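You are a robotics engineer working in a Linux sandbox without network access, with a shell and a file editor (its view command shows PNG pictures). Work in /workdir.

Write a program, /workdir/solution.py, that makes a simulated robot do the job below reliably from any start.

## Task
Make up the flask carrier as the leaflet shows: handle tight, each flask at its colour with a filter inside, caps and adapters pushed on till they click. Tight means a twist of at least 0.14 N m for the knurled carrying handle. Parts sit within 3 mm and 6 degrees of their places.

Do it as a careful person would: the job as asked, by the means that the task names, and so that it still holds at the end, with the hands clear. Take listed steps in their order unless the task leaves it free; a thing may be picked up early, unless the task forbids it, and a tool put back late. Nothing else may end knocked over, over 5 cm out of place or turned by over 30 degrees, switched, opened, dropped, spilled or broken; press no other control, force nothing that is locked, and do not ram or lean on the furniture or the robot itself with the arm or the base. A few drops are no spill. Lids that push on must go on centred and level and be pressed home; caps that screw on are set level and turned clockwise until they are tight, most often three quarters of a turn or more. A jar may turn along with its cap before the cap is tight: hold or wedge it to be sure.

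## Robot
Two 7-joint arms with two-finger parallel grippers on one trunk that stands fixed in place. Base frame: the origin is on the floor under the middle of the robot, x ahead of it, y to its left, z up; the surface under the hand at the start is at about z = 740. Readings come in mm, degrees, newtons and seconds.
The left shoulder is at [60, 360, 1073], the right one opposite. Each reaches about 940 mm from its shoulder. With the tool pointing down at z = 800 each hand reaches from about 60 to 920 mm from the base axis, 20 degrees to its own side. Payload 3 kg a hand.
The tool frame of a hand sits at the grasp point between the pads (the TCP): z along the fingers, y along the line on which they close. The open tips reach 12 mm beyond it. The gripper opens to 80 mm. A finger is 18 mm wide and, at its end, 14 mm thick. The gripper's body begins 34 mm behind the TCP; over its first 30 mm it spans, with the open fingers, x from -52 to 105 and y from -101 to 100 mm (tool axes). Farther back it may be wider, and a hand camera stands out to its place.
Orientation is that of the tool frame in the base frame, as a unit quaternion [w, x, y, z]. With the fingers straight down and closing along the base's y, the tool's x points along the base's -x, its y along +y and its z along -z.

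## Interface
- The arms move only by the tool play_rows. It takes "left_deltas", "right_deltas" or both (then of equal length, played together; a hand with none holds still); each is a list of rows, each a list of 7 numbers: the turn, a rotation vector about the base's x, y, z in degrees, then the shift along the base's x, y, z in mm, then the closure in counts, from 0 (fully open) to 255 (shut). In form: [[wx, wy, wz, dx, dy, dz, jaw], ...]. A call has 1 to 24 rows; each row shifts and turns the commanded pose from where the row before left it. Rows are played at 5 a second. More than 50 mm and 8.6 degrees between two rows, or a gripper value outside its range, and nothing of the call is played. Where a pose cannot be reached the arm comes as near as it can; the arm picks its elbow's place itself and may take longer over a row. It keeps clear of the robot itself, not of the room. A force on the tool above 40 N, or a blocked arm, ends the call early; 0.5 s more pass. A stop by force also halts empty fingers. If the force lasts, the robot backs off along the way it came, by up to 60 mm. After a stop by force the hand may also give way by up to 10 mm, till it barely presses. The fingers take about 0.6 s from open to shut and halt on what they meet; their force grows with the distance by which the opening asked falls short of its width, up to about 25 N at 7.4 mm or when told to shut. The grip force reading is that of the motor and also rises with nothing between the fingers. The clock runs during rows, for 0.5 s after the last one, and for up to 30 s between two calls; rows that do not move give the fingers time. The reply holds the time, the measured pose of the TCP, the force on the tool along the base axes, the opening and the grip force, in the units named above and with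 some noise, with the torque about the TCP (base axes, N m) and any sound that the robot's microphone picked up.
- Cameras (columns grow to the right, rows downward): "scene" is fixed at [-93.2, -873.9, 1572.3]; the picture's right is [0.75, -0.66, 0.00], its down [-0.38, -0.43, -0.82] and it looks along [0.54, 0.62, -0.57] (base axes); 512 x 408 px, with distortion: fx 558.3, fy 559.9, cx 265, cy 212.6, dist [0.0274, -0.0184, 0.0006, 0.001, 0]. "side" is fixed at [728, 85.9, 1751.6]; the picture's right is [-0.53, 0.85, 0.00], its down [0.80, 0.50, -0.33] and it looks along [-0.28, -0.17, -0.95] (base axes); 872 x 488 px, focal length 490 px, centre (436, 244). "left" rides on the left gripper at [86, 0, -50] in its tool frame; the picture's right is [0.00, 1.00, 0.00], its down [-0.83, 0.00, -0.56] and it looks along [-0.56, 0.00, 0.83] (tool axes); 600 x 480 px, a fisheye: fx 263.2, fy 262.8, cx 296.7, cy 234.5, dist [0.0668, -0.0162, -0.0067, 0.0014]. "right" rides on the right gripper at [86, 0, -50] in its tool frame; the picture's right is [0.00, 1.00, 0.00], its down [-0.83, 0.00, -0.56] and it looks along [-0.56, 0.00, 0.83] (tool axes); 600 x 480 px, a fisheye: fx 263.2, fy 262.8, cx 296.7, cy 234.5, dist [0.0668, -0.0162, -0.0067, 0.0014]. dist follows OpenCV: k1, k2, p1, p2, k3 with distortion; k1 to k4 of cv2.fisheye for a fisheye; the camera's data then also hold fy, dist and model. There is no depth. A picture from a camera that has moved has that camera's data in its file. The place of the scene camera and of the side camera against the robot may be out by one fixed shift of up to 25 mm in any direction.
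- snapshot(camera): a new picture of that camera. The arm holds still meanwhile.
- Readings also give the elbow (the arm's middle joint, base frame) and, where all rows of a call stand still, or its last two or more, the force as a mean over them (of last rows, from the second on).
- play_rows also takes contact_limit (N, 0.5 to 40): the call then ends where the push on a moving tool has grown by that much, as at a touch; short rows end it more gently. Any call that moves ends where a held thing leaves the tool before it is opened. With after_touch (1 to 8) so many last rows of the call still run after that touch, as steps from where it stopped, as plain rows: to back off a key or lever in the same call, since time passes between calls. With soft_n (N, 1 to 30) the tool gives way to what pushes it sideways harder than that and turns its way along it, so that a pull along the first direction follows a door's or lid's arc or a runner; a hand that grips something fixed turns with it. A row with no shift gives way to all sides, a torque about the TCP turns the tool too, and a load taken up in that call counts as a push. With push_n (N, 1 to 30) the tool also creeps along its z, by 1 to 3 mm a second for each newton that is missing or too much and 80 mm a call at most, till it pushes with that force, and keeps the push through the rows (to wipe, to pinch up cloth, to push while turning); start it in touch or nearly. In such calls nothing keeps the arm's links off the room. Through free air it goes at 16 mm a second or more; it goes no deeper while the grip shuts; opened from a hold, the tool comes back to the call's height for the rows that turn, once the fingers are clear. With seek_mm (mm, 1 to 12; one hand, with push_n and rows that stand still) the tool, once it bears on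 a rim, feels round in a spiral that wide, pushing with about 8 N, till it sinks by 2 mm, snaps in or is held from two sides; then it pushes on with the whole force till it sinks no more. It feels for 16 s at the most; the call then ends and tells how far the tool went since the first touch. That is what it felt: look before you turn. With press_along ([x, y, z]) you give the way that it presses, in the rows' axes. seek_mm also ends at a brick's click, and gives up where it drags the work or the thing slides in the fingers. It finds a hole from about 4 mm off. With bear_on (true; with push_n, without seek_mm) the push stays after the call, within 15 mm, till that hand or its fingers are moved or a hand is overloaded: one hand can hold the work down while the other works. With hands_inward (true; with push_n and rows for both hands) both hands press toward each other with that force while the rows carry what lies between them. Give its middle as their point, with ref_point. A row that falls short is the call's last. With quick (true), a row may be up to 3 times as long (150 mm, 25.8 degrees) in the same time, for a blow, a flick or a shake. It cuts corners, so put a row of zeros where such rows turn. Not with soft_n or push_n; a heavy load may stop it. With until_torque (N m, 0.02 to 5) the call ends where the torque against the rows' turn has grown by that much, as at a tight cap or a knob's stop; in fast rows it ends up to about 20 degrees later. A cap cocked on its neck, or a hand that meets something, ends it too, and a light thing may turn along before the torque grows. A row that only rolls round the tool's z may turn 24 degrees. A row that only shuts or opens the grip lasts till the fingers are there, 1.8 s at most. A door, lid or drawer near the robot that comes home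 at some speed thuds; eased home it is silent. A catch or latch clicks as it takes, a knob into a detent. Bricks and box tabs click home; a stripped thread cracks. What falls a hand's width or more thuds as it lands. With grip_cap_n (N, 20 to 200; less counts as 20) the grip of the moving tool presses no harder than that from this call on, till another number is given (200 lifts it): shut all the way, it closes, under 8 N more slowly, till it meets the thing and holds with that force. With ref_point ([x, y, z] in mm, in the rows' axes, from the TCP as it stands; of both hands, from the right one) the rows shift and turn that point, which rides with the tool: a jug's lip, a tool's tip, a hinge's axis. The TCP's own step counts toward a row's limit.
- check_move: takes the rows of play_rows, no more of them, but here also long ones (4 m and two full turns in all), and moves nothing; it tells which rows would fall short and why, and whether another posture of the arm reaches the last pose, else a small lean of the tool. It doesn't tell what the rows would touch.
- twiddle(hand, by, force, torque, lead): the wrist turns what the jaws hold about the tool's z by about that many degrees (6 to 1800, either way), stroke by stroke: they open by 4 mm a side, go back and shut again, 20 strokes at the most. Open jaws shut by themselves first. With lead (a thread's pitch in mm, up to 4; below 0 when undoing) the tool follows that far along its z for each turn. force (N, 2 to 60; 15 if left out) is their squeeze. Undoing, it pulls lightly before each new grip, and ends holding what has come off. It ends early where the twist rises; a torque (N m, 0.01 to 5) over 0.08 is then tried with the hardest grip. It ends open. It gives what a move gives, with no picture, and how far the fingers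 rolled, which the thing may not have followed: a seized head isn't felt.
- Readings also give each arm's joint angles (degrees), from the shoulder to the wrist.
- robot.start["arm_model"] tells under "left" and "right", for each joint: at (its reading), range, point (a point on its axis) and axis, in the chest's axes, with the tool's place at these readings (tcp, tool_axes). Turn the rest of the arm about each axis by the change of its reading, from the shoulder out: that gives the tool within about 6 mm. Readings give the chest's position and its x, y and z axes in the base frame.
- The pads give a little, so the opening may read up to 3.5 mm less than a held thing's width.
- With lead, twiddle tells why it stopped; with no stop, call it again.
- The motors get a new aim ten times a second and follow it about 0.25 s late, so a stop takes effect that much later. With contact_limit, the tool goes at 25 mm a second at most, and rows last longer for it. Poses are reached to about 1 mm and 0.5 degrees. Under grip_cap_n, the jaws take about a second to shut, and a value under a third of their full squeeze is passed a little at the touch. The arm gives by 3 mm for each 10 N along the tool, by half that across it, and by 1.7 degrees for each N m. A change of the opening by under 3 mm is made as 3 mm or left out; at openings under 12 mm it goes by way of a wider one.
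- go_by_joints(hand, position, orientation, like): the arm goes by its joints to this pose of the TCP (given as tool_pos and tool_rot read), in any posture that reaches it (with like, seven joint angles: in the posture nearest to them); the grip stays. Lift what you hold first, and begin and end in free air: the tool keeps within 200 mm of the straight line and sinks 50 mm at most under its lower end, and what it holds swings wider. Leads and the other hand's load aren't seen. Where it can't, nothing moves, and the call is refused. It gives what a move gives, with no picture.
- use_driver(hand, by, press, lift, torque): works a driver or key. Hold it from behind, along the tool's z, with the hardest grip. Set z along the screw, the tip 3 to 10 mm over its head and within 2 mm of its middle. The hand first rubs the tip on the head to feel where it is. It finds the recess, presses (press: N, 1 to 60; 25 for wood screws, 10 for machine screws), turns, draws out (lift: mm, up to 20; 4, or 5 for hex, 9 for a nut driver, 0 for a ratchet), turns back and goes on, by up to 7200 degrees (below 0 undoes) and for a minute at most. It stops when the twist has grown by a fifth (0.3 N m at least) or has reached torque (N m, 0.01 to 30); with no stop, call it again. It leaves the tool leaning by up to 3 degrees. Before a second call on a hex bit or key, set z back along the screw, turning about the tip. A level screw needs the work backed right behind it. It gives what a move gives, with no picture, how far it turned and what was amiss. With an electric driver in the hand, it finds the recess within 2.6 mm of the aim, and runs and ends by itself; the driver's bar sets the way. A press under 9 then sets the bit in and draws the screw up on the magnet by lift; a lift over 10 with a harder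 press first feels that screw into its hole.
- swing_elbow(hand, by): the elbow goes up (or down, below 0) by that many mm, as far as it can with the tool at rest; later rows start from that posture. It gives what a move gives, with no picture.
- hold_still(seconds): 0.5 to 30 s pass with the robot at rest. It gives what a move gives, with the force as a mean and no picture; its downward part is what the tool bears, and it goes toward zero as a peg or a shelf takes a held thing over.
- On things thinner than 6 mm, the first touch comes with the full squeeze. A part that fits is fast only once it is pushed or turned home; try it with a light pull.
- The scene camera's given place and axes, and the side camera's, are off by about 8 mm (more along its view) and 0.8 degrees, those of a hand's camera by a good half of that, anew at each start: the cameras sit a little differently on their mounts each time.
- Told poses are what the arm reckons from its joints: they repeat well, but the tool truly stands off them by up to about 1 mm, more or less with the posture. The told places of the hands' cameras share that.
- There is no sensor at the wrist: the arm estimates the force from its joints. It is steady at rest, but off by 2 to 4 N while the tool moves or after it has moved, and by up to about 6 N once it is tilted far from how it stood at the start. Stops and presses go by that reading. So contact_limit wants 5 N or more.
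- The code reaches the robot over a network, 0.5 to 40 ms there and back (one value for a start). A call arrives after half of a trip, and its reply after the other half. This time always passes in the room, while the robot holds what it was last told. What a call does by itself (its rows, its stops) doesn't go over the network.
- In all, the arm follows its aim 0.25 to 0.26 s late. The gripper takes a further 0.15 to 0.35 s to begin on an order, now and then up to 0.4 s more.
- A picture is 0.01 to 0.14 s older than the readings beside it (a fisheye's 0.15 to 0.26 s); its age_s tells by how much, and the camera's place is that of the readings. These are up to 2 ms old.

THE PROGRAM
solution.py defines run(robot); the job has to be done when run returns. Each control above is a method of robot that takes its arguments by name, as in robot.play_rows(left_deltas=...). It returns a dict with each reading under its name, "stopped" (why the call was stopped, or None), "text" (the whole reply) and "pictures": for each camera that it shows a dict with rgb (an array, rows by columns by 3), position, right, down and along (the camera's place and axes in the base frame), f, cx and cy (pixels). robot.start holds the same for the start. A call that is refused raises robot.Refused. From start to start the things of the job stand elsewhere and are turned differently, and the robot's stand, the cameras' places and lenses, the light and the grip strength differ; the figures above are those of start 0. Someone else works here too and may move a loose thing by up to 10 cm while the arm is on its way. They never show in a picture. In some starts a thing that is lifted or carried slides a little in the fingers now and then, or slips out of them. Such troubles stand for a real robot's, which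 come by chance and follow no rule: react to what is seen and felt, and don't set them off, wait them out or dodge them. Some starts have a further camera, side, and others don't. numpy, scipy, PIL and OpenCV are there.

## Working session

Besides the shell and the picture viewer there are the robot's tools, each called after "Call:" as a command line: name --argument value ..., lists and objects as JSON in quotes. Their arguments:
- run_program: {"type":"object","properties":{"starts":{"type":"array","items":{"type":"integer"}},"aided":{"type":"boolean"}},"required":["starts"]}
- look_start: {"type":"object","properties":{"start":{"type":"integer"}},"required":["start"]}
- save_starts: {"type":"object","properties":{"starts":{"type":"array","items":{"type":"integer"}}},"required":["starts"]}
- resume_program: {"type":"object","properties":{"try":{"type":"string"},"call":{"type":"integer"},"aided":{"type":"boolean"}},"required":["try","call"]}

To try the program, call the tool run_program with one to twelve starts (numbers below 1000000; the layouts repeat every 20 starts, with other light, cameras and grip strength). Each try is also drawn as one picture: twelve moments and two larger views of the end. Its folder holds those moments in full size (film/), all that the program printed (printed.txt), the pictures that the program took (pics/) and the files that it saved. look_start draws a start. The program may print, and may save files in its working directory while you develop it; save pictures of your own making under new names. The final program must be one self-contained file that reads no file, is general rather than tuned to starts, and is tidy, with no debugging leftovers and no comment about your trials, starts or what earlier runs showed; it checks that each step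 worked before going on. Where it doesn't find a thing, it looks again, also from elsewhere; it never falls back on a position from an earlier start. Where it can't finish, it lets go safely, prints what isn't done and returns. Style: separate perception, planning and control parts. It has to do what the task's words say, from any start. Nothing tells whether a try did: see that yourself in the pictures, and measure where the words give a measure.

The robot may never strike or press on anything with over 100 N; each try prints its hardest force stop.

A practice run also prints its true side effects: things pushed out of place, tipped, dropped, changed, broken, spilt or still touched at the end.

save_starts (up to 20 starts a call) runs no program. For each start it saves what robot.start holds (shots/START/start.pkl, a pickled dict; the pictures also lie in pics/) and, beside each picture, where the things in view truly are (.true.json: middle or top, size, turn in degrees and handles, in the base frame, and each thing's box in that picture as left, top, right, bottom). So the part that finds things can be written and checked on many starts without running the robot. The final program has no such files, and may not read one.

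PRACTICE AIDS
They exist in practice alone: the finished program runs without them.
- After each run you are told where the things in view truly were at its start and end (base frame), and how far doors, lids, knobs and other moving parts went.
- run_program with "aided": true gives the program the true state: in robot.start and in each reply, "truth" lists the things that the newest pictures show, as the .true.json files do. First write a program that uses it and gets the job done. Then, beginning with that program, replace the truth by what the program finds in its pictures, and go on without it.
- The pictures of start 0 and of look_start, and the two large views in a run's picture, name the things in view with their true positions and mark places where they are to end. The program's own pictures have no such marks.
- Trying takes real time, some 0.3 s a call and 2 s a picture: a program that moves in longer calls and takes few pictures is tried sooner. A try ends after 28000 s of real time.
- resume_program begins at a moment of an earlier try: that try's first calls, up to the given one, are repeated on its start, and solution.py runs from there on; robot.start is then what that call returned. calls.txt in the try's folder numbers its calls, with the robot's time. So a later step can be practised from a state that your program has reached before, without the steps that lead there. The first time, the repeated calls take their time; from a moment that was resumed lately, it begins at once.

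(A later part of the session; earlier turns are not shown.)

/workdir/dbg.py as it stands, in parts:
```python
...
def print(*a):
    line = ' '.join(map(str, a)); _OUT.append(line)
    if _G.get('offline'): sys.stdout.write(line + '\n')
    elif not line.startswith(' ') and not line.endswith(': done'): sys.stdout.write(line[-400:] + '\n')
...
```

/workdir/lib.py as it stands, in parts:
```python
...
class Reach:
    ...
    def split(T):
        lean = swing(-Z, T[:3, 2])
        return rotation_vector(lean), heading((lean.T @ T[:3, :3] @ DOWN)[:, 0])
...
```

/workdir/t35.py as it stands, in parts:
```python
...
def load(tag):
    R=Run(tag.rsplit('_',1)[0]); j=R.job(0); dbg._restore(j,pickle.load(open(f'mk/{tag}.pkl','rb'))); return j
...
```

```bash
cd /workdir && cat t39.py t40.py; python3 t39.py | tail -130
```

```text
import glob,re
for f in sorted(glob.glob('runs/0[12]*/debug.txt')):
    run=f.split('/')[1]
    if int(run[:3])<15: continue
    step=None;grip=None;err=None
    for l in open(f):
        m=re.search(r'== state \d+: (.*)',l)
        if m: step=m.group(1)
        if not step or not step.startswith('cap'): continue
        if l.startswith('cap'): print('      ',l.strip())
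        if ' took ' in l: grip=re.search(r'took (w \S+ F \S+) \w+ (tilt \S+)',l).groups()
        if ' lower ' in l:
            t=l.split(' lower ')[1].split(' F [')[0].split(); 
            print(run[:3],run[9:],step[7:10],*grip,t[0],t[1][0],'P%d'%sum(x[0]=='P' for x in t),' '.join(x.split(':')[1] for x in t[2:])[-70:])
import pickle,numpy as np,sys
def dump(run,a,b,h):
    L=pickle.load(open(f'runs/{run}/log.pkl','rb')); base=L['base']; L=L['log']
    for i in range(a-1,b):
        n,k,r=L[i-base]
        if isinstance(r,dict) and h+'_tool_pos' in r:
            rows=k.get(h+'_deltas'); print(i+1,n,rows and (len(rows),np.round(np.sum(rows,axis=0)[3:6],1).tolist()),{x:y for x,y in k.items() if 'deltas' not in x},r[h+'_tool_pos'],r[h+'_wrist_force'],r[h+'_gripper_width'],r.get('heard') or '',(r['stopped'] or '')[:60])
if __name__=='__main__': dump(sys.argv[1],int(sys.argv[2]),int(sys.argv[3]),sys.argv[4])
015 2 red w 21.2 F 5.3 tilt 0 -0.1 T P0 -0 -1 -0 1 2 1 2 5 4 -1 -1 -0 2 5 7 8 11* 13 15 7
       cap at red: done
015 2 blu w 21.6 F 3.8 tilt -12 -1.0 T P0 -1 -1 -0 -0 1 1 1 3 2 0 2 4 6 7 8* 10 10 12 13 7
       cap at blue: done
015 2 yel w 21.6 F 3.7 tilt 0 -0.5 T P0 -1 -1 -0 -0 0 -2 -0 -1 -1 -1 0 3 5 6 7 9 9* 11 14 6
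       cap at yellow: done
015 2 gre w 21.6 F 3.0 tilt -12 1.1 T P0 -1 -1 -1 -1 -1 -1 -0 -1 -1 1 3 5 7 7 11 11* 12 15 8
       cap at green: done
017 1 red w 22.0 F 3.1 tilt 0 -1.4 T P0 0 1 0 0 2 -0 1 3 2 0 0 3 6 8 9 12 12* 14 16 10
017 1 blu w 22.0 F 3.5 tilt 0 -1.2 T P0 -0 -0 -0 0 1 0 0 2 2 -0 -0 2 5 8 9 10 13* 15 5
017 1 yel w 22.0 F 2.6 tilt 0 -0.7 T P0 0 1 0 1 2 1 0 1 -0 0 1 3 5 6 8 9 11 12* 15 8
017 1 gre w 22.0 F 3.0 tilt 0 -1.2 T P0 -0 -1 -0 0 0 1 0 -0 0 1 0 3 5 7 9 10 11* 13 17 7
017 6 red w 19.4 F 35.3 tilt 0 -0.5 T P0 3 3 3 4 6 7 5 6 3 3 3 3 4 7 9 10 12 14 15* 18 10
017 6 blu w 20.2 F 39.7 tilt 0 -0.3 T P0 1 2 2 3 2 3 1 3 2 1 1 2 5 7 8 10 12* 13 17 8
017 6 yel w 20.2 F 39.3 tilt 0 -0.5 T P0 0 1 -0 0 1 1 0 2 4 4 4 6 8 10 10* 12 16 6
017 6 gre w 19.2 F 35.7 tilt 0 0.3 T P0 2 2 2 3 2 1 3 1 3 3 3 5 9 12 12* 14 16 9
       cap at red: the fingers shut to 17 mm
017 7 red w 21.3 F 3.5 tilt 0 -0.9 T P0 -1 -1 -1 -1 1 0 1 3 3 -1 -1 2 6 8 9* 11 16 3
       cap at blue: the fingers shut to 17 mm
017 7 blu w 20.6 F 1.2 tilt 0 0.6 T P0 -0 -0 -0 0 -0 0 1 3 1 1 5 5 7 9* 12 15 5
017 7 yel w 19.7 F 25.0 tilt 0 0.5 T P0 -1 -1 -1 -1 -0 -1 -1 1 -0 -0 0 2 4 6 9* 11 13 6
       cap at green: the fingers shut to 17 mm
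017 7 gre w 19.2 F 24.1 tilt 0 0.0 T P0 -0 -0 0 -0 -0 -1 -0 -0 0 0 -0 2 4 6 9* 11 13 15 9
       cap at red: it is no longer where it was seen
022 42 red w 21.9 F 3.3 tilt 0 -1.0 T P0 1 1 0 0 1 1 1 1 1 1 3 5 6 8 10 12* 14 15 16 10
022 42 blu w 21.8 F 3.8 tilt 0 -0.6 T P0 -0 0 0 0 2 2 2 4 3 1 2 3 5 7 8 10 12* 13 15 8
022 42 yel w 21.8 F 3.0 tilt 0 -1.5 T P0 -1 -0 -0 1 3 1 1 2 0 1 2 4 6 7 8 10 11* 10 13 13 16 8
022 42 gre w 21.9 F 3.2 tilt 12 -0.1 T P0 -1 -1 -1 -1 -1 -0 1 -1 -1 0 2 4 7 8 9 11 11* 12 14 8
022 45 red w 21.6 F 3.9 tilt 0 -0.8 T P0 -1 -1 -1 -1 -1 -1 0 4 4 2 -0 -0 2 5 8 10 10* 14 5
022 45 blu w 21.6 F 3.2 tilt 0 -1.4 T P0 -0 -1 -0 -0 0 -0 -0 1 -0 -0 -0 2 5 8 10 10* 12 14 16 8
022 45 yel w 21.6 F 3.0 tilt 0 -1.5 T P0 -0 0 0 1 1 0 2 1 1 1 1 2 5 7 8 10 10* 11 14 15 8
022 45 gre w 21.8 F 4.0 tilt 0 -0.5 T P0 -0 -0 0 0 0 -1 -1 3 -0 -0 1 4 6 8 10 10* 12 14 16 9
022 48 red w 20.6 F 6.3 tilt 0 0.1 T P0 -3 -1 -2 -1 1 0 2 4 4 3 -0 -0 -0 2 4 6 7 8* 12 4
022 48 blu w 21.7 F 4.6 tilt 0 0.4 T P0 2 2 2 3 3 3 2 3 4 2 5 7 9 10 12 12* 15 17 9
       cap at yellow: the carrier was not where it had been
       cap at yellow: the carrier was not where it had been
       cap at yellow: the carrier was not where it had been
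       cap at yellow: the carrier was not where it had been
       cap at yellow: the carrier was not where it had been
       cap at yellow: the carrier was not where it had been
       cap at yellow: the right arm did not get there: stopped in row 17 (right hand): the held thing left the tool; the commanded pose is now the measured one
       cap at yellow: the left arm did not get there: stopped in row 15 (right hand): the held thing left the tool; the commanded pose is now the measured one
       cap at yellow: the right arm did not get there: stopped in row 4 (right hand): the held thing left the tool; the commanded pose is now the measured one
       cap at yellow: the right arm did not get there: stopped in row 4 (right hand): the held thing left the tool; the commanded pose is now the measured one
022 48 yel w 21.3 F 3.6 tilt 0 0.5 T P0 -1 -1 -1 1 4 -0 -0 -0 0 -1 2 3 5 7 8 11* 12 14 9
022 48 gre w 21.3 F 4.0 tilt 25 1.3 T P0 -1 0 1 0 1 1 1 2 2 2 4 6 9 11 11 12* 13 15 10
       cap at red: the left arm did not get there: stopped in row 6 (left hand): the held thing left the tool; the commanded pose is now the measured one
022 56 red w 21.4 F 3.0 tilt 0 -5.2 F P0 1 -0 -1 1 1 0 0 1 -1 2 2 1 -0 0 0 -0
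       cap at red: it is not in its place
022 56 red w 21.8 F 2.9 tilt 0 -1.5 T P0 1 -0 0 0 -0 -0 1 1 1 1 1 3 4 7 10 11 13 12* 13 15 17 9
022 56 blu w 21.8 F 2.6 tilt 0 -1.5 T P0 -2 0 0 -0 1 0 -0 0 1 1 1 2 4 6 8 10 10* 11 13 7
022 56 yel w 21.1 F 4.2 tilt 0 -1.9 T P0 0 1 0 -2 -0 -1 0 4 1 0 0 2 5 6 8 9 11* 12 15 7
022 56 gre w 21.4 F 3.3 tilt 0 -1.4 T P0 1 -0 1 2 1 2 0 1 1 0 1 4 6 8 10 12 12* 14 18 7
023 57 red w 17.6 F 33.8 tilt 0 -0.7 T P8 2 -2 1 4 8 6 6 7 8 7 4 6 6 6 2 3 4 7 9 7 2 -2 -1 1 3 5 7 8 10 12* 14 7
023 57 blu w 15.2 F 33.5 tilt 0 22.9 F P38 11 11 11 11 11 10 8 8 9 9 9 9 10 10 10 11 11 8 10 10 9 10 9 10 9 9 9 7
       cap at blue: it stuck 23 mm above its seat
023 57 blu w 15.2 F 33.5 tilt 0 22.6 F P38  11 11 11 11 11 11 11 10 10 11 10 10 11 10 11 12 11 8 9 9 10 11 9 10 6
       cap at blue: it stuck 23 mm above its seat
023 57 blu w 15.2 F 33.5 tilt 0 23.1 F P38 8 10 10 10 8 11 9 11 10 9 9 10 11 12 10 10 10 8 8 10 9 10 9 10 10 10 6
       cap at blue: it stuck 23 mm above its seat
023 57 blu w 17.6 F 33.3 tilt 0 0.4 T P2 -1 -0 2 6 9 6 8 6 5 5 7 9 7 6 1 -1 -0 2 4 6 8 10 10* 12 14 8
023 57 yel w 20.0 F 33.4 tilt 0 0.9 T P0 0 0 1 1 4 -0 2 3 1 2 4 6 8 10 11 12* 15 8
023 57 gre w 19.2 F 32.5 tilt 0 0.1 T P0 1 1 1 1 1 2 2 4 9 10 9 4 6 9 11 11* 13 15 17 11
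023 58 red w 19.7 F 29.1 tilt 0 0.1 T P0 1 1 1 1 3 4 4 7 5 4 1 2 5 6 8 10 11 11* 14 15 9
023 58 blu w 20.2 F 29.0 tilt 12 -0.3 T P0 1 2 0 0 2 4 3 4 10 5 2 -0 3 5 8 10 12* 15 7
023 58 yel w 17.5 F 29.8 tilt 0 1.1 T P2 -1 -1 1 6 8 7 5 6 5 4 5 5 5 -1 -1 1 4 6 7 9 10* 11 15 8
023 58 gre w 17.5 F 29.2 tilt 0 -0.7 T P0 -1 -1 -0 -0 -0 -0 -1 -0 0 0 0 2 5 7 10 9* 13 5
023 59 red w 20.2 F 26.4 tilt 0 0.3 T P0 1 1 0 1 3 2 4 6 6 3 3 4 6 9 11 11* 13 14 16 10
023 59 blu w 17.6 F 26.0 tilt 0 -0.4 T P0 0 0 -0 1 6 5 5 4 7 6 5 0 1 1 3 5 7 8 10* 12 13 15 10
023 59 yel w 17.6 F 25.6 tilt 0 0.7 T P1 1 1 3 6 9 6 5 4 5 5 3 2 4 7 9 11 12* 14 16 10
023 59 gre w 17.6 F 26.1 tilt 0 -0.4 T P0 0 -0 0 0 1 1 0 0 0 1 1 4 6 8 10 13* 14 17 7
023 68 red w 16.5 F 40.8 tilt 0 0.9 T P28 10 10 10 10 10 10 9 9 9 9 8 9 10 7 8 7 8 5 3 1 -0 2 3 5 7 9 9* 10 14 6
023 68 blu w 14.4 F 41.2 tilt 0 1.2 T P0 0 1 -0 -0 2 0 0 3 -0 1 2 4 6 8 10* 11 13 15 9
023 68 yel w 14.4 F 40.3 tilt 0 1.2 T P0 -0 -0 0 0 0 1 1 -0 0 0 2 5 6 8 9 11* 13 14 9
023 68 gre w 17.4 F 41.1 tilt 12 0.6 T P0 1 1 1 0 2 0 2 7 0 0 0 2 4 5 7 8 9 10 12* 13 14 16 12
       cap at red: it has shifted in the hand
       cap at red: the part slipped out of the hand
       cap at red: the left arm did not get there: stopped in row 3 (left hand): the force on the tool passed its limit at 48 N (the readings are from after the stop); the commanded pose is now the measured one
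       cap at red: the left arm did not get there: stopped in row 4 (left hand): the force on the tool passed its limit at 42 N (the readings are from after the stop); the commanded pose is now the measured one
       cap at red: the left arm did not get there: it fell short
       cap at red: the left arm did not get there: stopped in row 10 (left hand): the force on the tool passed its limit at 105 N (the readings are from after the stop); the commanded pose is now the measured one
       cap at red: the left arm did not get there: stopped in row 3 (left hand): the force on the tool passed its limit at 54 N (the readings are from after the stop); the commanded pose is now the measured one
       cap at red: the left arm did not get there: stopped in row 3 (left hand): the force on the tool passed its limit at 45 N (the readings are from after the stop); the commanded pose is now the measured one
       cap at red: the left arm did not get there: stopped in row 3 (left hand): the force on the tool passed its limit at 44 N (the readings are from after the stop); the commanded pose is now the measured one
       cap at red: the left arm did not get there: stopped in row 3 (left hand): the force on the tool passed its limit at 42 N (the readings are from after the stop); the commanded pose is now the measured one
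       cap at red: the left arm did not get there: stopped in row 3 (left hand): the force on the tool passed its limit at 43 N (the readings are from after the stop); the commanded pose is now the measured one
       cap at red: the left arm did not get there: stopped in row 3 (left hand): the force on the tool passed its limit at 50 N (the readings are from after the stop); the commanded pose is now the measured one
       cap at red: the left arm did not get there: stopped in row 3 (left hand): the force on the tool passed its limit at 56 N (the readings are from after the stop); the commanded pose is now the measured one
       cap at red: the left arm did not get there: stopped in row 3 (left hand): the force on the tool passed its limit at 44 N (the readings are from after the stop); the commanded pose is now the measured one
       cap at red: the left arm did not get there: stopped in row 3 (left hand): the force on the tool passed its limit at 44 N (the readings are from after the stop); the commanded pose is now the measured one
       cap at red: the left arm did not get there: stopped in row 3 (left hand): the force on the tool passed its limit at 44 N (the readings are from after the stop); the commanded pose is now the measured one
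024 63 red w 19.6 F 39.2 tilt 0 -0.0 T P0 1 1 1 1 4 5 4 8 11 7 3 2 5 7 11 13 14* 15 9
024 63 blu w 19.2 F 39.3 tilt 0 -0.4 T P0 -1 0 0 2 4 5 4 2 8 7 6 2 -1 -1 0 2 4 8 10 11* 13 5
       cap at yellow: it has shifted in the hand
024 63 yel w 17.5 F 39.2 tilt 0 -4.9 F P0 -1 -1 0 1 1 1 -1 -1 -1 0 0 1 0 0 0 1
       cap at yellow: it met nothing
       cap at yellow: the part slipped out of the hand
024 63 yel w 17.5 F 39.0 tilt 0 1.1 T P0 -0 -0 -0 -0 -1 -1 1 -1 -1 0 2 5 8 8* 10 11 14 8
       cap at green: it was not found
       cap at green: it was not found
024 76 red w 17.7 F 23.8 tilt 0 0.1 T P0 1 1 1 1 2 1 1 1 1 1 1 3 5 8 9 11 11* 13 16 10
024 76 blu w 19.8 F 24.1 tilt 0 -0.9 T P0 3 0 0 2 3 2 3 1 2 1 1 4 7 8 10 11* 14 17 8
024 76 yel w 17.7 F 24.6 tilt 0 -0.6 T P0 1 1 0 1 1 1 1 0 -0 -0 -0 2 5 6 8 10 10* 13 15 8
024 76 gre w 21.4 F 24.2 tilt 0 0.4 T P0 -1 -1 -1 -1 -1 -1 -1 -0 -1 -1 1 4 6 7 10 11 12* 16 7
024 78 red w 19.7 F 43.9 tilt 0 0.1 T P0 1 2 2 3 6 8 7 7 7 11 9 8 2 2 2 4 6 8 9 12 14 14* 16 11
       cap at blue: the fingers shut to 0 mm
024 78 blu w 19.2 F 44.1 tilt 0 1.1 T P0 -1 -1 -0 1 6 6 5 4 7 9 8 4 2 1 4 6 8 10 11* 14 6
       cap at yellow: it has shifted in the hand
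024 78 yel w 17.5 F 43.7 tilt 0 15.7 F P7 2 2 2 3 4 8 9 11 10 12 12 12 12 11 11 11 13 15 16 18 20 22 12
       cap at yellow: it is not fast yet
024 78 yel w 23.3 F 44.4 tilt 0 -0.1 T P0 5 2 1 4 6 8 10 13* 15 16 19 20 14
024 78 gre w 17.3 F 44.0 tilt 0 -0.2 T P0 1 2 3 2 5 1 2 8 2 2 2 2 4 6 8 11 11* 14 17 8
```

```bash
cd /workdir && grep -l "left the tool" runs/*/debug.txt; grep -n "left the tool" runs/*/debug.txt | cut -c1-220 | head -40; diff src_bak_1320/f_control.py src/f_control.py | head -120
```

```text
runs/015_start2/debug.txt
runs/016_start2/debug.txt
runs/017_start6/debug.txt
runs/017_start7/debug.txt
runs/022_start45/debug.txt
runs/022_start48/debug.txt
runs/022_start56/debug.txt
runs/023_start57/debug.txt
runs/023_start58/debug.txt
runs/015_start2/debug.txt:173:   #698 t1175 [play_rows] stopped=stopped in row 6 (right hand): the held thing left the tool; the commanded pose is now the measured one heard=None
runs/016_start2/debug.txt:80:   #704 t1062 [play_rows] stopped=stopped in row 4 (right hand): the held thing left the tool; the commanded pose is now the measured one heard=None
runs/017_start6/debug.txt:174:   #364 t653 [play_rows] stopped=stopped in row 3 (left hand): the held thing left the tool; the commanded pose is now the measured one heard=None
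runs/017_start6/debug.txt:188:   #406 t711 [play_rows] stopped=stopped in row 3 (right hand): the held thing left the tool; the commanded pose is now the measured one heard=None
runs/017_start6/debug.txt:205:   #450 t764 [play_rows] stopped=stopped in row 3 (right hand): the held thing left the tool; the commanded pose is now the measured one heard=None
runs/017_start6/debug.txt:222:   #488 t813 [play_rows] stopped=stopped in row 3 (right hand): the held thing left the tool; the commanded pose is now the measured one heard=None
runs/017_start7/debug.txt:70:   #163 t370 [play_rows] stopped=stopped in row 6 (left hand): the held thing left the tool; the commanded pose is now the measured one heard=None
runs/017_start7/debug.txt:171:   #389 t689 [play_rows] stopped=stopped in row 3 (left hand): the held thing left the tool; the commanded pose is now the measured one heard=None
runs/017_start7/debug.txt:177:   #407 t716 [play_rows] stopped=stopped in row 3 (left hand): the held thing left the tool; the commanded pose is now the measured one heard=None
runs/017_start7/debug.txt:194:   #447 t765 [play_rows] stopped=stopped in row 3 (left hand): the held thing left the tool; the commanded pose is now the measured one heard=None
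runs/017_start7/debug.txt:200:   #465 t793 [play_rows] stopped=stopped in row 3 (left hand): the held thing left the tool; the commanded pose is now the measured one heard=None
runs/017_start7/debug.txt:217:   #502 t842 [play_rows] stopped=stopped in row 3 (left hand): the held thing left the tool; the commanded pose is now the measured one heard=None
runs/017_start7/debug.txt:231:   #539 t894 [play_rows] stopped=stopped in row 3 (right hand): the held thing left the tool; the commanded pose is now the measured one heard=None
runs/017_start7/debug.txt:237:   #561 t934 [play_rows] stopped=stopped in row 3 (right hand): the held thing left the tool; the commanded pose is now the measured one heard=None
runs/022_start45/debug.txt:65:   #179 t372 [play_rows] stopped=stopped in row 5 (left hand): the held thing left the tool; the commanded pose is now the measured one heard=None
runs/022_start45/debug.txt:228:   #582 t914 [play_rows] stopped=stopped in row 3 (left hand): the held thing left the tool; the commanded pose is now the measured one heard=None
runs/022_start45/debug.txt:245:   #626 t968 [play_rows] stopped=stopped in row 3 (left hand): the held thing left the tool; the commanded pose is now the measured one heard=None
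runs/022_start45/debug.txt:259:   #670 t1021 [play_rows] stopped=stopped in row 3 (left hand): the held thing left the tool; the commanded pose is now the measured one heard=None
runs/022_start45/debug.txt:276:   #718 t1077 [play_rows] stopped=stopped in row 3 (left hand): the held thing left the tool; the commanded pose is now the measured one heard=None
runs/022_start48/debug.txt:168:   #458 t733 [play_rows] stopped=stopped in row 3 (left hand): the held thing left the tool; the commanded pose is now the measured one heard=None
runs/022_start48/debug.txt:284:   #694 t1061 [play_rows] stopped=stopped in row 17 (right hand): the held thing left the tool; the commanded pose is now the measured one heard=None
runs/022_start48/debug.txt:285:cap at yellow: the right arm did not get there: stopped in row 17 (right hand): the held thing left the tool; the commanded pose is now the measured one
runs/022_start48/debug.txt:290:   #708 t1078 [play_rows] stopped=stopped in row 15 (right hand): the held thing left the tool; the commanded pose is now the measured one heard=None
runs/022_start48/debug.txt:291:cap at yellow: the left arm did not get there: stopped in row 15 (right hand): the held thing left the tool; the commanded pose is now the measured one
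runs/022_start48/debug.txt:296:   #723 t1098 [play_rows] stopped=stopped in row 4 (right hand): the held thing left the tool; the commanded pose is now the measured one heard=None
runs/022_start48/debug.txt:297:cap at yellow: the right arm did not get there: stopped in row 4 (right hand): the held thing left the tool; the commanded pose is now the measured one
runs/022_start48/debug.txt:299:   #726 t1101 [play_rows] stopped=stopped in row 4 (right hand): the held thing left the tool; the commanded pose is now the measured one heard=None
runs/022_start48/debug.txt:300:cap at yellow: the right arm did not get there: stopped in row 4 (right hand): the held thing left the tool; the commanded pose is now the measured one
runs/022_start48/debug.txt:306:   #743 t1124 [play_rows] stopped=stopped in row 3 (right hand): the held thing left the tool; the commanded pose is now the measured one heard=None
runs/022_start56/debug.txt:168:   #429 t675 [play_rows] stopped=stopped in row 6 (left hand): the held thing left the tool; the commanded pose is now the measured one heard=None
runs/022_start56/debug.txt:169:cap at red: the left arm did not get there: stopped in row 6 (left hand): the held thing left the tool; the commanded pose is now the measured one
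runs/022_start56/debug.txt:187:   #504 t785 [play_rows] stopped=stopped in row 3 (left hand): the held thing left the tool; the commanded pose is now the measured one heard=None
runs/022_start56/debug.txt:388:   #1092 t1792 [play_rows] stopped=stopped in row 7 (right hand): the held thing left the tool; the commanded pose is now the measured one heard=thud, thud
runs/023_start57/debug.txt:82:   #243 t444 [play_rows] stopped=stopped in row 5 (left hand): the held thing left the tool; the commanded pose is now the measured one heard=None
runs/023_start58/debug.txt:271:   #724 t1045 [play_rows] stopped=stopped in row 8 (right hand): the held thing left the tool; the commanded pose is now the measured one heard=thud
runs/023_start58/debug.txt:318:   #863 t1308 [play_rows] stopped=stopped in row 6 (right hand): the held thing left the tool; the commanded pose is now the measured one heard=thud, thud, thud
136,137c136,137
<     def shut(self, opening=0.0):
<         self.set_jaws(opening)
---
>     def shut(self):
>         self.set_jaws(0.0)
140a141,146
>     def ease_grip(self):
>         """Lets a soft part that has gone oval between the pads spring back."""
>         if self.part.kind.soft and self.opening < 0.8 * self.grip.width:
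>             self.set_jaws(0.9 * self.grip.width)
>             self.play([STILL] * 3)
> 
157,158c163,164
<             self.shut(grasp.grip.width * (1 - part.kind.squash) if part.kind.squash else 0.0)
<             if -5.5 < self.opening - grasp.grip.width < 3.5:
---
>             self.shut()
>             if (-9.0 if part.kind.soft else -5.0) < self.opening - grasp.grip.width < 3.5:
174c180
<             on_top = on_top and not self.play(rows, push_n=8.0, press_along=[0, 0, -1])
---
>             on_top = on_top and not self.play(rows, push_n=8.0, press_along=[0, 0, -1], contact_limit=18.0)
190,191c196,197
<         lifted and tried at spots ever farther round. Gives the height over the seat, and whether the part clicked
<         there. The load is taken off again.
---
>         lifted and tried at spots ever farther round. Gives the height over the seat, whether the part clicked
>         there, and the load, which is then taken off again.
210c216
<         return height, clicked
---
>         return height, clicked, load
```

```bash
cd /workdir && sed -n 225,312p runs/022_start48/debug.txt | cut -c1-200; echo ------; sed -n 160,190p runs/022_start56/debug.txt | cut -c1-200
```

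```text
   #577 t881 carrier False q 0.12 yaw -40.9 at [654.1   7.9 758. ] tilt 0.0 | err [ 0.1 -0.1  0. ] true tilt 0
   #581 t884    in hand: true [ 0.1  0.2 17. ] tilt 7 believed [-0.7  0.1 16.4] w 23.8
cap at yellow: the carrier was not where it had been
   #581 t884 == state 14: cap at yellow
   #587 t898    in hand: true [ 0.4  0.2 16.8] tilt 45 believed [-0.7  0.1 16.4] w 23.8
   #588 t898    in hand: true [ 0.4  0.2 16.8] tilt 45 believed [-0.7  0.1 16.4] w 23.8
   #588 t898 held q 0.56 moved [-0.2 -0.  -0.2] at [ 500.6    8.5 1017.9] tilt 44.4 | err [ 0.6  1.5 -0.1] true tilt 45
   #590 t899    in hand: true [ 0.5  0.2 16.8] tilt 45 believed [-0.8  0.1 15.7] w 23.8
   #591 t899    in hand: true [ 0.5  0.2 16.8] tilt 45 believed [-0.8  0.1 15.7] w 23.8
   #591 t899 held q 0.56 moved [-0.1 -0.1 -0.1] at [ 500.6    8.6 1018. ] tilt 44.5 | err [0.6 1.6 0. ] true tilt 45
   #591 t899 show right tilt 90 pt [ 0.  0. 12.] depth 0 open 61.0 yaw 90 lean 46 cost 2.7
   #597 t910    in hand: true [ 0.1 -0.4 16.7] tilt 1 believed [-0.8  0.  15.7] w 23.8
   #597 t910 held q 0.51 moved [-0.4 -0.   2. ] at [689.2 -25.6 927. ] tilt 0.9 | err [ 1.2 -0.6 -1. ] true tilt 1
   #597 t910 carrier True q 0.35 yaw -40.9 at [653.9   7.6 758. ] tilt 0.0 | err [-0.1 -0.4 -0. ] true tilt 0
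   #597 t910 support yellow flask q 0.15 at [689.6 -24.  801. ] tilt 0.2 | err [-0.4 -0.   0. ] true tilt 0
   #599 t912    in hand: true [ 0.1 -0.1 17.4] tilt 0 believed [-1.2 -0.  17.7] w 23.8
   #599 t912 held q 0.33 moved [-0.2  0.1 -0.1] at [689.3 -23.9 895.8] tilt 0.2 | err [ 1.3 -0.9 -0.2] true tilt 0
   #599 t912 carrier False q 0.14 yaw -40.9 at [653.9   7.6 758. ] tilt 0.0 | err [-0.1 -0.4 -0. ] true tilt 0
   #603 t916    in hand: true [ 0.5  0.1 16.7] tilt 7 believed [-1.4  0.1 17.6] w 23.8
cap at yellow: the carrier was not where it had been
   #603 t916 == state 15: cap at yellow
   #608 t930 set_down True 0.1s at [695.7 132.1 762.7] tilt 0.0
   #608 t930 == state 16: cap at yellow
   #608 t930 choose 1.4s left tilt 0 pt [ 0.  0. 40.] depth 0.0 open 41.0 yaw -15 lean 0 cost 2.1
   #611 t935    NEW POS brown rubber cap [694. 132. 763.] yaw -90.0 tilt 0
   #611 t935 confirm True q 0.42 at [616.3 258.1 768.2] tilt 0.4
   #619 t945 took w 21.3 F 3.2 left tilt 0 pt [ 0.  0. 40.] depth 0.0 open 41.0 yaw -15 lean 0 cost 2.1
   #623 t951 held q 0.44 moved [-0.2  0.  -0.4] at [689.6 -24.  929.2] tilt 0.3
   #623 t951 carrier True q 0.35 yaw -40.9 at [653.8   7.6 758. ] tilt 0.0 | err [-0.2 -0.4 -0. ] true tilt 0
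   #623 t951 support yellow flask q 0.16 at [689.6 -24.  801. ] tilt 0.2 | err [-0.4 -0.   0. ] true tilt 0
   #625 t953 held q 0.35 moved [ 0.   0.2 -0.1] at [689.8 -24.4 896.3] tilt 0.2
   #625 t953 carrier False q 0.11 yaw -40.9 at [653.8   7.6 758. ] tilt 0.0 | err [-0.2 -0.4 -0. ] true tilt 0
cap at yellow: the carrier was not where it had been
   #629 t957 == state 17: cap at yellow
   #636 t971 held q 0.46 moved [-0.1 -0.5 -0.3] at [ 505.1    5.2 1016.7] tilt 48.5
   #639 t973 held q 0.44 moved [ 0.3  0.  -0.4] at [ 505.4    5.5 1016.8] tilt 48.1
   #639 t973 show right tilt 90 pt [ 0.  0. 12.] depth 0 open 61.0 yaw 41 lean 49 cost 2.5
   #645 t983 held q 0.45 moved [0.2 0.2 0.1] at [690.6 -24.2 929.8] tilt 0.3
   #645 t983 carrier True q 0.35 yaw -40.9 at [654.3   7.6 758. ] tilt 0.0 | err [ 0.3 -0.4  0. ] true tilt 0
   #645 t983 support yellow flask q 0.15 at [690.1 -24.1 801. ] tilt 0.2 | err [ 0.1 -0.1  0. ] true tilt 0
   #647 t984 held q 0.32 moved [0.  0.1 0. ] at [690.1 -24.2 895.8] tilt 0.1
   #647 t984 carrier False q 0.12 yaw -40.9 at [654.3   7.6 758. ] tilt 0.0 | err [ 0.3 -0.4  0. ] true tilt 0
cap at yellow: the carrier was not where it had been
   #651 t988 == state 18: cap at yellow
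   #658 t1001 held q 0.45 moved [-0.1 -0.2 -0.2] at [ 505.7    5.3 1018.5] tilt 48.5
   #661 t1003 held q 0.48 moved [0.1 0.  0.1] at [ 505.7    5.3 1018.4] tilt 48.4
   #661 t1003 show right tilt 90 pt [ 0.  0. 12.] depth 0 open 61.0 yaw 41 lean 48 cost 2.7
   #667 t1012 held q 0.50 moved [ 0.   0.2 -0.1] at [689.3 -24.  929. ] tilt 0.5
   #667 t1012 carrier True q 0.33 yaw -40.9 at [654.2   7.4 758. ] tilt 0.0 | err [ 0.2 -0.6  0. ] true tilt 0
   #667 t1012 support yellow flask q 0.14 at [689.9 -24.2 801. ] tilt 0.2 | err [-0.1 -0.2  0. ] true tilt 0
   #669 t1014 held q 0.33 moved [ 0.1  0.2 -0. ] at [689.9 -24.7 895.5] tilt 0.3
   #669 t1014 carrier False q 0.11 yaw -40.9 at [654.2   7.4 758. ] tilt 0.0 | err [ 0.2 -0.6  0. ] true tilt 0
cap at yellow: the carrier was not where it had been
   #673 t1018 == state 19: cap at yellow
   #678 t1031 set_down True 0.1s at [556.  -48.8 762.7] tilt 0.0
   #678 t1031 == state 20: cap at yellow
   #678 t1031 choose 1.9s right tilt 0 pt [ 0.  0. 40.] depth 0.0 open 41.0 yaw 30 lean 0 cost 1.6
   #683 t1045 confirm True q 0.47 at [555.  -48.3 762.6] tilt 0.6
   #691 t1055 took w 21.0 F 4.7 right tilt 0 pt [ 0.  0. 40.] depth 0.0 open 41.0 yaw 30 lean 1 cost 1.6
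   #694 t1061 [play_rows] stopped=stopped in row 17 (right hand): the held thing left the tool; the commanded pose is now the measured one heard=None
cap at yellow: the right arm did not get there: stopped in row 17 (right hand): the held thing left the tool; the commanded pose is now the measured one
   #695 t1062 == state 21: cap at yellow
   #702 t1071 held q 0.52 moved [0.7 0.  0.1] at [ 500.2   -6.6 1018.2] tilt 45.6
   #705 t1073 held q 0.53 moved [ 0.3 -0.  -0. ] at [ 500.1   -6.4 1018.5] tilt 45.8
   #705 t1073 show left tilt 90 pt [ 0.  0. 12.] depth 0 open 61.0 yaw -90 lean 44 cost 2.4
   #708 t1078 [play_rows] stopped=stopped in row 15 (right hand): the held thing left the tool; the commanded pose is now the measured one heard=None
cap at yellow: the left arm did not get there: stopped in row 15 (right hand): the held thing left the tool; the commanded pose is now the measured one
   #708 t1078 == state 22: cap at yellow
   #715 t1089 held q 0.43 moved [-0.6  0.2 -0.1] at [ 501.6   -9.  1016.2] tilt 57.8
   #718 t1091 held q 0.49 moved [-0.3  0.2  0. ] at [ 501.6   -8.7 1016.5] tilt 58.3
   #718 t1091 show left tilt 90 pt [ 0.  0. 12.] depth 0 open 61.0 yaw -88 lean 57 cost 2.4
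   #723 t1098 [play_rows] stopped=stopped in row 4 (right hand): the held thing left the tool; the commanded pose is now the measured one heard=None
cap at yellow: the right arm did not get there: stopped in row 4 (right hand): the held thing left the tool; the commanded pose is now the measured one
   #724 t1099 == state 23: cap at yellow
   #726 t1101 [play_rows] stopped=stopped in row 4 (right hand): the held thing left the tool; the commanded pose is now the measured one heard=None
cap at yellow: the right arm did not get there: stopped in row 4 (right hand): the held thing left the tool; the commanded pose is now the measured one
   #727 t1102 == state 24: cap at yellow
   #732 t1109 set_down True 0.1s at [556.1 -48.1 762.7] tilt 0.0
   #732 t1109 == state 25: cap at yellow
   #732 t1109 choose 2.1s right tilt 0 pt [ 0.  0. 40.] depth 0.0 open 41.0 yaw 30 lean 0 cost 1.6
   #735 t1114 confirm True q 0.47 at [555.4 -48.1 762.6] tilt 0.5
   #743 t1124 [play_rows] stopped=stopped in row 3 (right hand): the held thing left the tool; the commanded pose is now the measured one heard=None
   #744 t1125 took w 21.3 F 3.6 right tilt 0 pt [ 0.  0. 40.] depth 0.0 open 41.0 yaw 30 lean 1 cost 1.6
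   #748 t1131 held q 0.52 moved [0.  0.1 0.1] at [690.1 -23.3 928.8] tilt 0.2
   #748 t1131 carrier True q 0.51 yaw -40.8 at [654.6   7.7 758. ] tilt 0.0 | err [ 0.6 -0.3 -0. ] true tilt 0
   #748 t1131 support yellow flask q 0.42 at [690.7 -24.  801. ] tilt 0.2 | err [ 0.7 -0.   0. ] true tilt 0
   #750 t1133 held q 0.44 moved [ 0.  -0.   0.1] at [690.9 -24.5 896.2] tilt 0.2
   #750 t1133 carrier True q 0.44 yaw -40.8 at [654.6   7.7 758. ] tilt 0.0 | err [ 0.6 -0.3 -0. ] true tilt 0
------
   #401 t639 support green flask q 0.61 at [581.9  73.4 800.7] tilt 0.2 | err [ 1.9  0.4 -0.3] true tilt 0
   #412 t651 lower 2.5 False 877.8:1 875.8:0 873.8:1 872.1:1 870.9:0 869.8:0 868.4:0 F [0.7 0.2 0.4]
   #415 t654    NEW POS white filter insert [579.  72. 854.] yaw 47.0 tilt 0
   #415 t654 seated filter True q 0.69 dz -0.2  at [581.3  73.4 853.8] tilt 0.1 | err [ 2.3  1.4 -0.2] true tilt 0
   #415 t654 == state 10: cap at red
   #415 t654 choose 0.6s left tilt 0 pt [ 0.  0. 40.] depth 0.0 open 41.0 yaw -15 lean 0 cost 1.0
   #420 t664 confirm True q 0.50 at [497.9 241.4 768. ] tilt 0.3 | err [-0.1 -0.6 -1. ] true tilt 0
   #428 t673 took w 21.4 F 3.0 left tilt 0 pt [ 0.  0. 40.] depth 0.0 open 41.0 yaw -15 lean 0 cost 1.0
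   #429 t675 [play_rows] stopped=stopped in row 6 (left hand): the held thing left the tool; the commanded pose is now the measured one heard=None
cap at red: the left arm did not get there: stopped in row 6 (left hand): the held thing left the tool; the commanded pose is now the measured one
   #430 t676 == state 11: cap at red
   #433 t681 held q 0.06 moved [-10.    0.2   6. ] at [ 591.9 -149.6  923.7] tilt 31.5
   #433 t681 carrier True q 0.76 yaw 90.7 at [580.8 -37.2 758. ] tilt 0.0 | err [-0.2 -1.2 -0. ] true tilt 0
   #433 t681 support red flask q 0.42 at [ 583.  -144.9  800.8] tilt 0.3 | err [-0.  -0.9 -0.2] true tilt 0
   #435 t685 held q 0.15 moved [ 2.5  0.3 12.3] at [ 590.7 -140.7  887.4] tilt 8.3
   #435 t685 carrier True q 0.78 yaw 90.6 at [580.9 -37.1 758. ] tilt 0.0 | err [-0.1 -1.1 -0. ] true tilt 0
   #435 t685 support red flask q 0.00 at [ 583.  -144.8  800.8] tilt 0.3 | err [ 0.  -0.8 -0.2] true tilt 0
   #453 t706 lower -5.2 False 920.8:1 918.7:-0 916.4:-1 914.7:1 912.6:1 910.7:0 907.2:0 903.6:1 900.3:-1 897.2:2 895.6:2 894.1:1 893.2:-0 892.2:0 890.9:0 889.7:-0 F [ 0.6 -0.7 -0.5]
   #456 t709 seated cap False q 0.08 dz 0.0  at [ 583.2 -144.6  862.7] tilt 0.0
   #462 t714 seated cap False q 0.05 dz 0.0  at [ 583.2 -144.6  862.7] tilt 0.0
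cap at red: it is not in its place
   #462 t714 == state 12: cap at red
   #473 t730 discover cap 3/4 6s
   #482 t746 discover cap 3/4 5s
   #491 t760 discover cap 3/4 6s
   #491 t760 choose 18.5s left tilt 0 pt [ 0.  0. 40.] depth 0.0 open 41.0 yaw -30 lean 0 cost 1.0
   #496 t775 confirm True q 0.50 at [479.4 133.  767.5] tilt 0.2 | err [ 0.4 -1.  -1.5] true tilt 0
   #504 t785 [play_rows] stopped=stopped in row 3 (left hand): the held thing left the tool; the commanded pose is now the measured one heard=None
   #505 t786 took w 21.8 F 2.9 left tilt 0 pt [ 0.  0. 40.] depth 0.0 open 41.0 yaw -30 lean 0 cost 1.0
   #509 t792    in hand: true [ 0.6  0.6 15.7] tilt 0 believed [-0.  -0.  17.3] w 21.8
   #509 t792 held q 0.49 moved [-0.4 -0.  -0.3] at [ 584.3 -145.2  928.6] tilt 0.7 | err [ 0.3 -1.2 -1.4] true tilt 0
```

```bash
cd /workdir && cat > t41.py <<'EOF'
import pickle,numpy as np,sys,glob,re
# opening and finger force through each cap carry
for f in sorted(glob.glob('runs/0[12]*/log.pkl')):
    run=f.split('/')[1]
    if int(run[:3])<15: continue
    L=pickle.load(open(f,'rb')); base=L['base']; log=L['log']; st=L['states']
    for j,(n,name,_) in enumerate(st):
        if not name.startswith('cap'): continue
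        e=st[j+1][0] if j+1<len(st) else base+len(log)
        seq=[]
        for i in range(n-base,e-base):
            nm,k,r=log[i]
            if not isinstance(r,dict) or nm!='play_rows': continue
            for h in ('left','right'):
                rows=k.get(h+'_deltas')
                if rows and rows[-1][6]>170:
                    s=f"{r[h+'_gripper_width']:.1f}/{r[h+'_finger_force']:.0f}"+('!' if r['stopped'] and 'left the' in r['stopped'] else '')
                    if not seq or abs(float(seq[-1].split('/')[0])-r[h+'_gripper_width'])>0.35 or '!' in s: seq.append(s)
        if seq: print(run,name[7:10],' '.join(seq)[:150])
EOF
python3 t41.py
```

```text
015_start2 red 21.2/5 22.4/9 23.2/12 23.6/14
015_start2 blu 21.6/4 22.4/8 23.2/10 23.6/12
015_start2 yel 21.6/4 23.2/11 24.0/13
015_start2 gre 21.6/3 23.2/10
017_start1 red 22.0/3 22.4/5 23.2/6 23.6/7
017_start1 blu 22.0/4 22.6/5 23.2/6 23.8/7
017_start1 yel 22.0/3 23.0/4
017_start1 gre 22.0/3 23.2/5
017_start6 red 19.4/35! 20.9/40 22.6/13 23.5/19
017_start6 blu 20.2/40! 23.0/14
017_start6 yel 20.2/39! 23.0/14
017_start6 gre 19.2/36! 23.5/22
017_start7 red 17.4/19!
017_start7 red 21.3/4! 21.8/4 22.2/6 22.7/9 23.8/16
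017_start7 blu 17.4/19!
017_start7 blu 20.6/1! 21.8/4 22.7/10 23.4/14
017_start7 yel 19.7/25! 20.2/27 22.6/9 23.0/11 23.5/12
017_start7 gre 17.4/19!
017_start7 gre 19.2/24! 23.7/15
022_start42 red 21.9/3 23.4/9
022_start42 blu 21.8/4 22.4/6 23.0/8 23.7/11
022_start42 yel 21.8/3 22.2/5 22.7/7 22.2/5 22.6/7 23.0/8
022_start42 gre 21.9/3 23.0/7 23.4/11
022_start45 red 21.1/0! 21.6/4 22.4/8 22.9/9 23.9/14
022_start45 blu 20.8/2! 21.6/3 22.4/5 23.1/9
022_start45 yel 21.1/2! 21.6/3 22.1/5 22.9/9
022_start45 gre 19.5/22! 21.8/4 23.7/14
022_start48 red 20.6/6! 21.3/7 22.4/10 22.8/12 23.4/18
022_start48 blu 21.7/5 23.8/22
022_start48 yel 21.7/4 23.8/21
022_start48 yel 23.8/20
022_start48 yel 23.8/21
022_start48 yel 23.8/21
022_start48 yel 21.3/3
022_start48 yel 21.3/4
022_start48 yel 21.3/3
022_start48 yel 21.3/3
022_start48 yel 21.0/5 21.0/4!
022_start48 yel 21.0/5
022_start48 yel 21.0/4 21.0/5!
022_start48 yel 21.0/4!
022_start48 yel 21.0/4
022_start48 yel 21.3/2! 21.7/4 21.3/3 22.4/7 22.0/6 22.4/7 23.1/14
022_start48 gre 21.3/4 23.4/16
022_start56 red 21.4/3 20.4/0!
022_start56 red 20.4/0
022_start56 red 21.4/2! 21.8/3 23.1/9
022_start56 blu 21.8/3 22.8/6
022_start56 yel 21.1/4 22.8/8
022_start56 gre 21.4/3 22.8/7
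023_start57 red 17.6/34 18.0/33 18.4/33 17.6/33 20.4/33 21.2/33 21.6/33 21.2/33 21.6/33 22.8/33
023_start57 blu 15.2/34
023_start57 blu 15.2/33
023_start57 blu 15.2/32 15.6/33 16.0/33 16.4/33 16.8/33 17.2/33 16.0/33 15.6/34 15.2/33
023_start57 blu 15.2/33
023_start57 blu 17.6/33 20.8/33 21.2/33 21.6/33 22.0/33 21.6/33 22.4/33 22.8/32
023_start57 yel 20.0/33 22.4/33 22.8/33
023_start57 gre 19.2/32 22.4/34 23.2/33
023_start58 red 19.7/29 21.4/29 22.6/29 23.5/29
023_start58 blu 20.2/29 20.9/29 21.8/29 22.6/30
023_start58 yel 17.5/30 18.0/29 20.6/30 21.6/28 22.8/29
023_start58 gre 17.5/29 21.8/30 23.0/29
023_start59 red 20.2/26 21.1/26 21.8/26 22.4/26 23.0/26
023_start59 blu 17.6/26 18.2/26 20.8/26 21.8/26 22.4/26 23.0/26
023_start59 yel 17.6/26 18.2/26 20.8/26 21.8/26 22.4/26 23.0/26
023_start59 gre 17.6/26 22.1/26 23.0/26
023_start68 red 16.5/41 17.1/41 17.6/41 17.2/41 17.7/41 18.1/41 19.9/41 20.6/41 21.3/41 22.5/41
023_start68 blu 14.4/41 21.4/42 23.2/41
023_start68 yel 14.4/40 21.4/42 23.2/41
023_start68 gre 17.4/41 21.4/42 22.6/41
024_start62 red 16.0/33 19.6/28 20.7/0
024_start62 red 0.0/26
024_start62 red 15.7/33 23.0/33 18.5/33
024_start62 red 17.9/32 15.7/33 16.5/33 17.1/33
024_start62 red 17.6/33 15.7/33 17.1/33 22.7/13 23.2/16
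024_start62 red 23.0/32 23.8/32
024_start62 red 23.5/33
024_start62 red 23.5/33
024_start62 red 23.2/32
024_start62 red 23.2/32
024_start62 red 23.2/32
024_start62 red 23.0/32
024_start62 red 23.0/32
024_start62 red 23.2/32
024_start62 red 23.2/33
024_start62 red 23.2/32
024_start63 red 19.6/39 20.3/39 21.3/39 22.0/39 22.4/39 22.8/40 23.4/40
024_start63 blu 19.2/39 19.9/39 21.0/38 21.7/39 22.8/38 23.4/39
024_start63 yel 17.5/39 21.3/3
024_start63 yel 17.1/39 21.3/0
024_start63 yel 0.0/29
024_start63 yel 17.5/39 21.7/39 22.8/39
024_start76 red 17.7/24 21.9/24 23.0/24
024_start76 blu 19.8/24 22.8/24 23.7/24
024_start76 yel 17.7/25 21.9/24 23.0/24
024_start76 gre 21.4/24 20.2/24 22.3/24 23.0/23
024_start78 red 19.7/44 20.4/44 21.1/45 21.8/44 22.3/44 22.8/44 23.3/44
024_start78 blu 0.0/27
024_start78 blu 19.2/44 20.6/44 21.6/45 22.1/44 22.8/44 23.3/44
024_start78 yel 17.5/44 21.4/3
024_start78 yel 17.3/44 20.4/0
024_start78 yel 23.3/44 22.1/44 23.0/44
024_start78 gre 17.3/44 21.6/44 22.8/44
```

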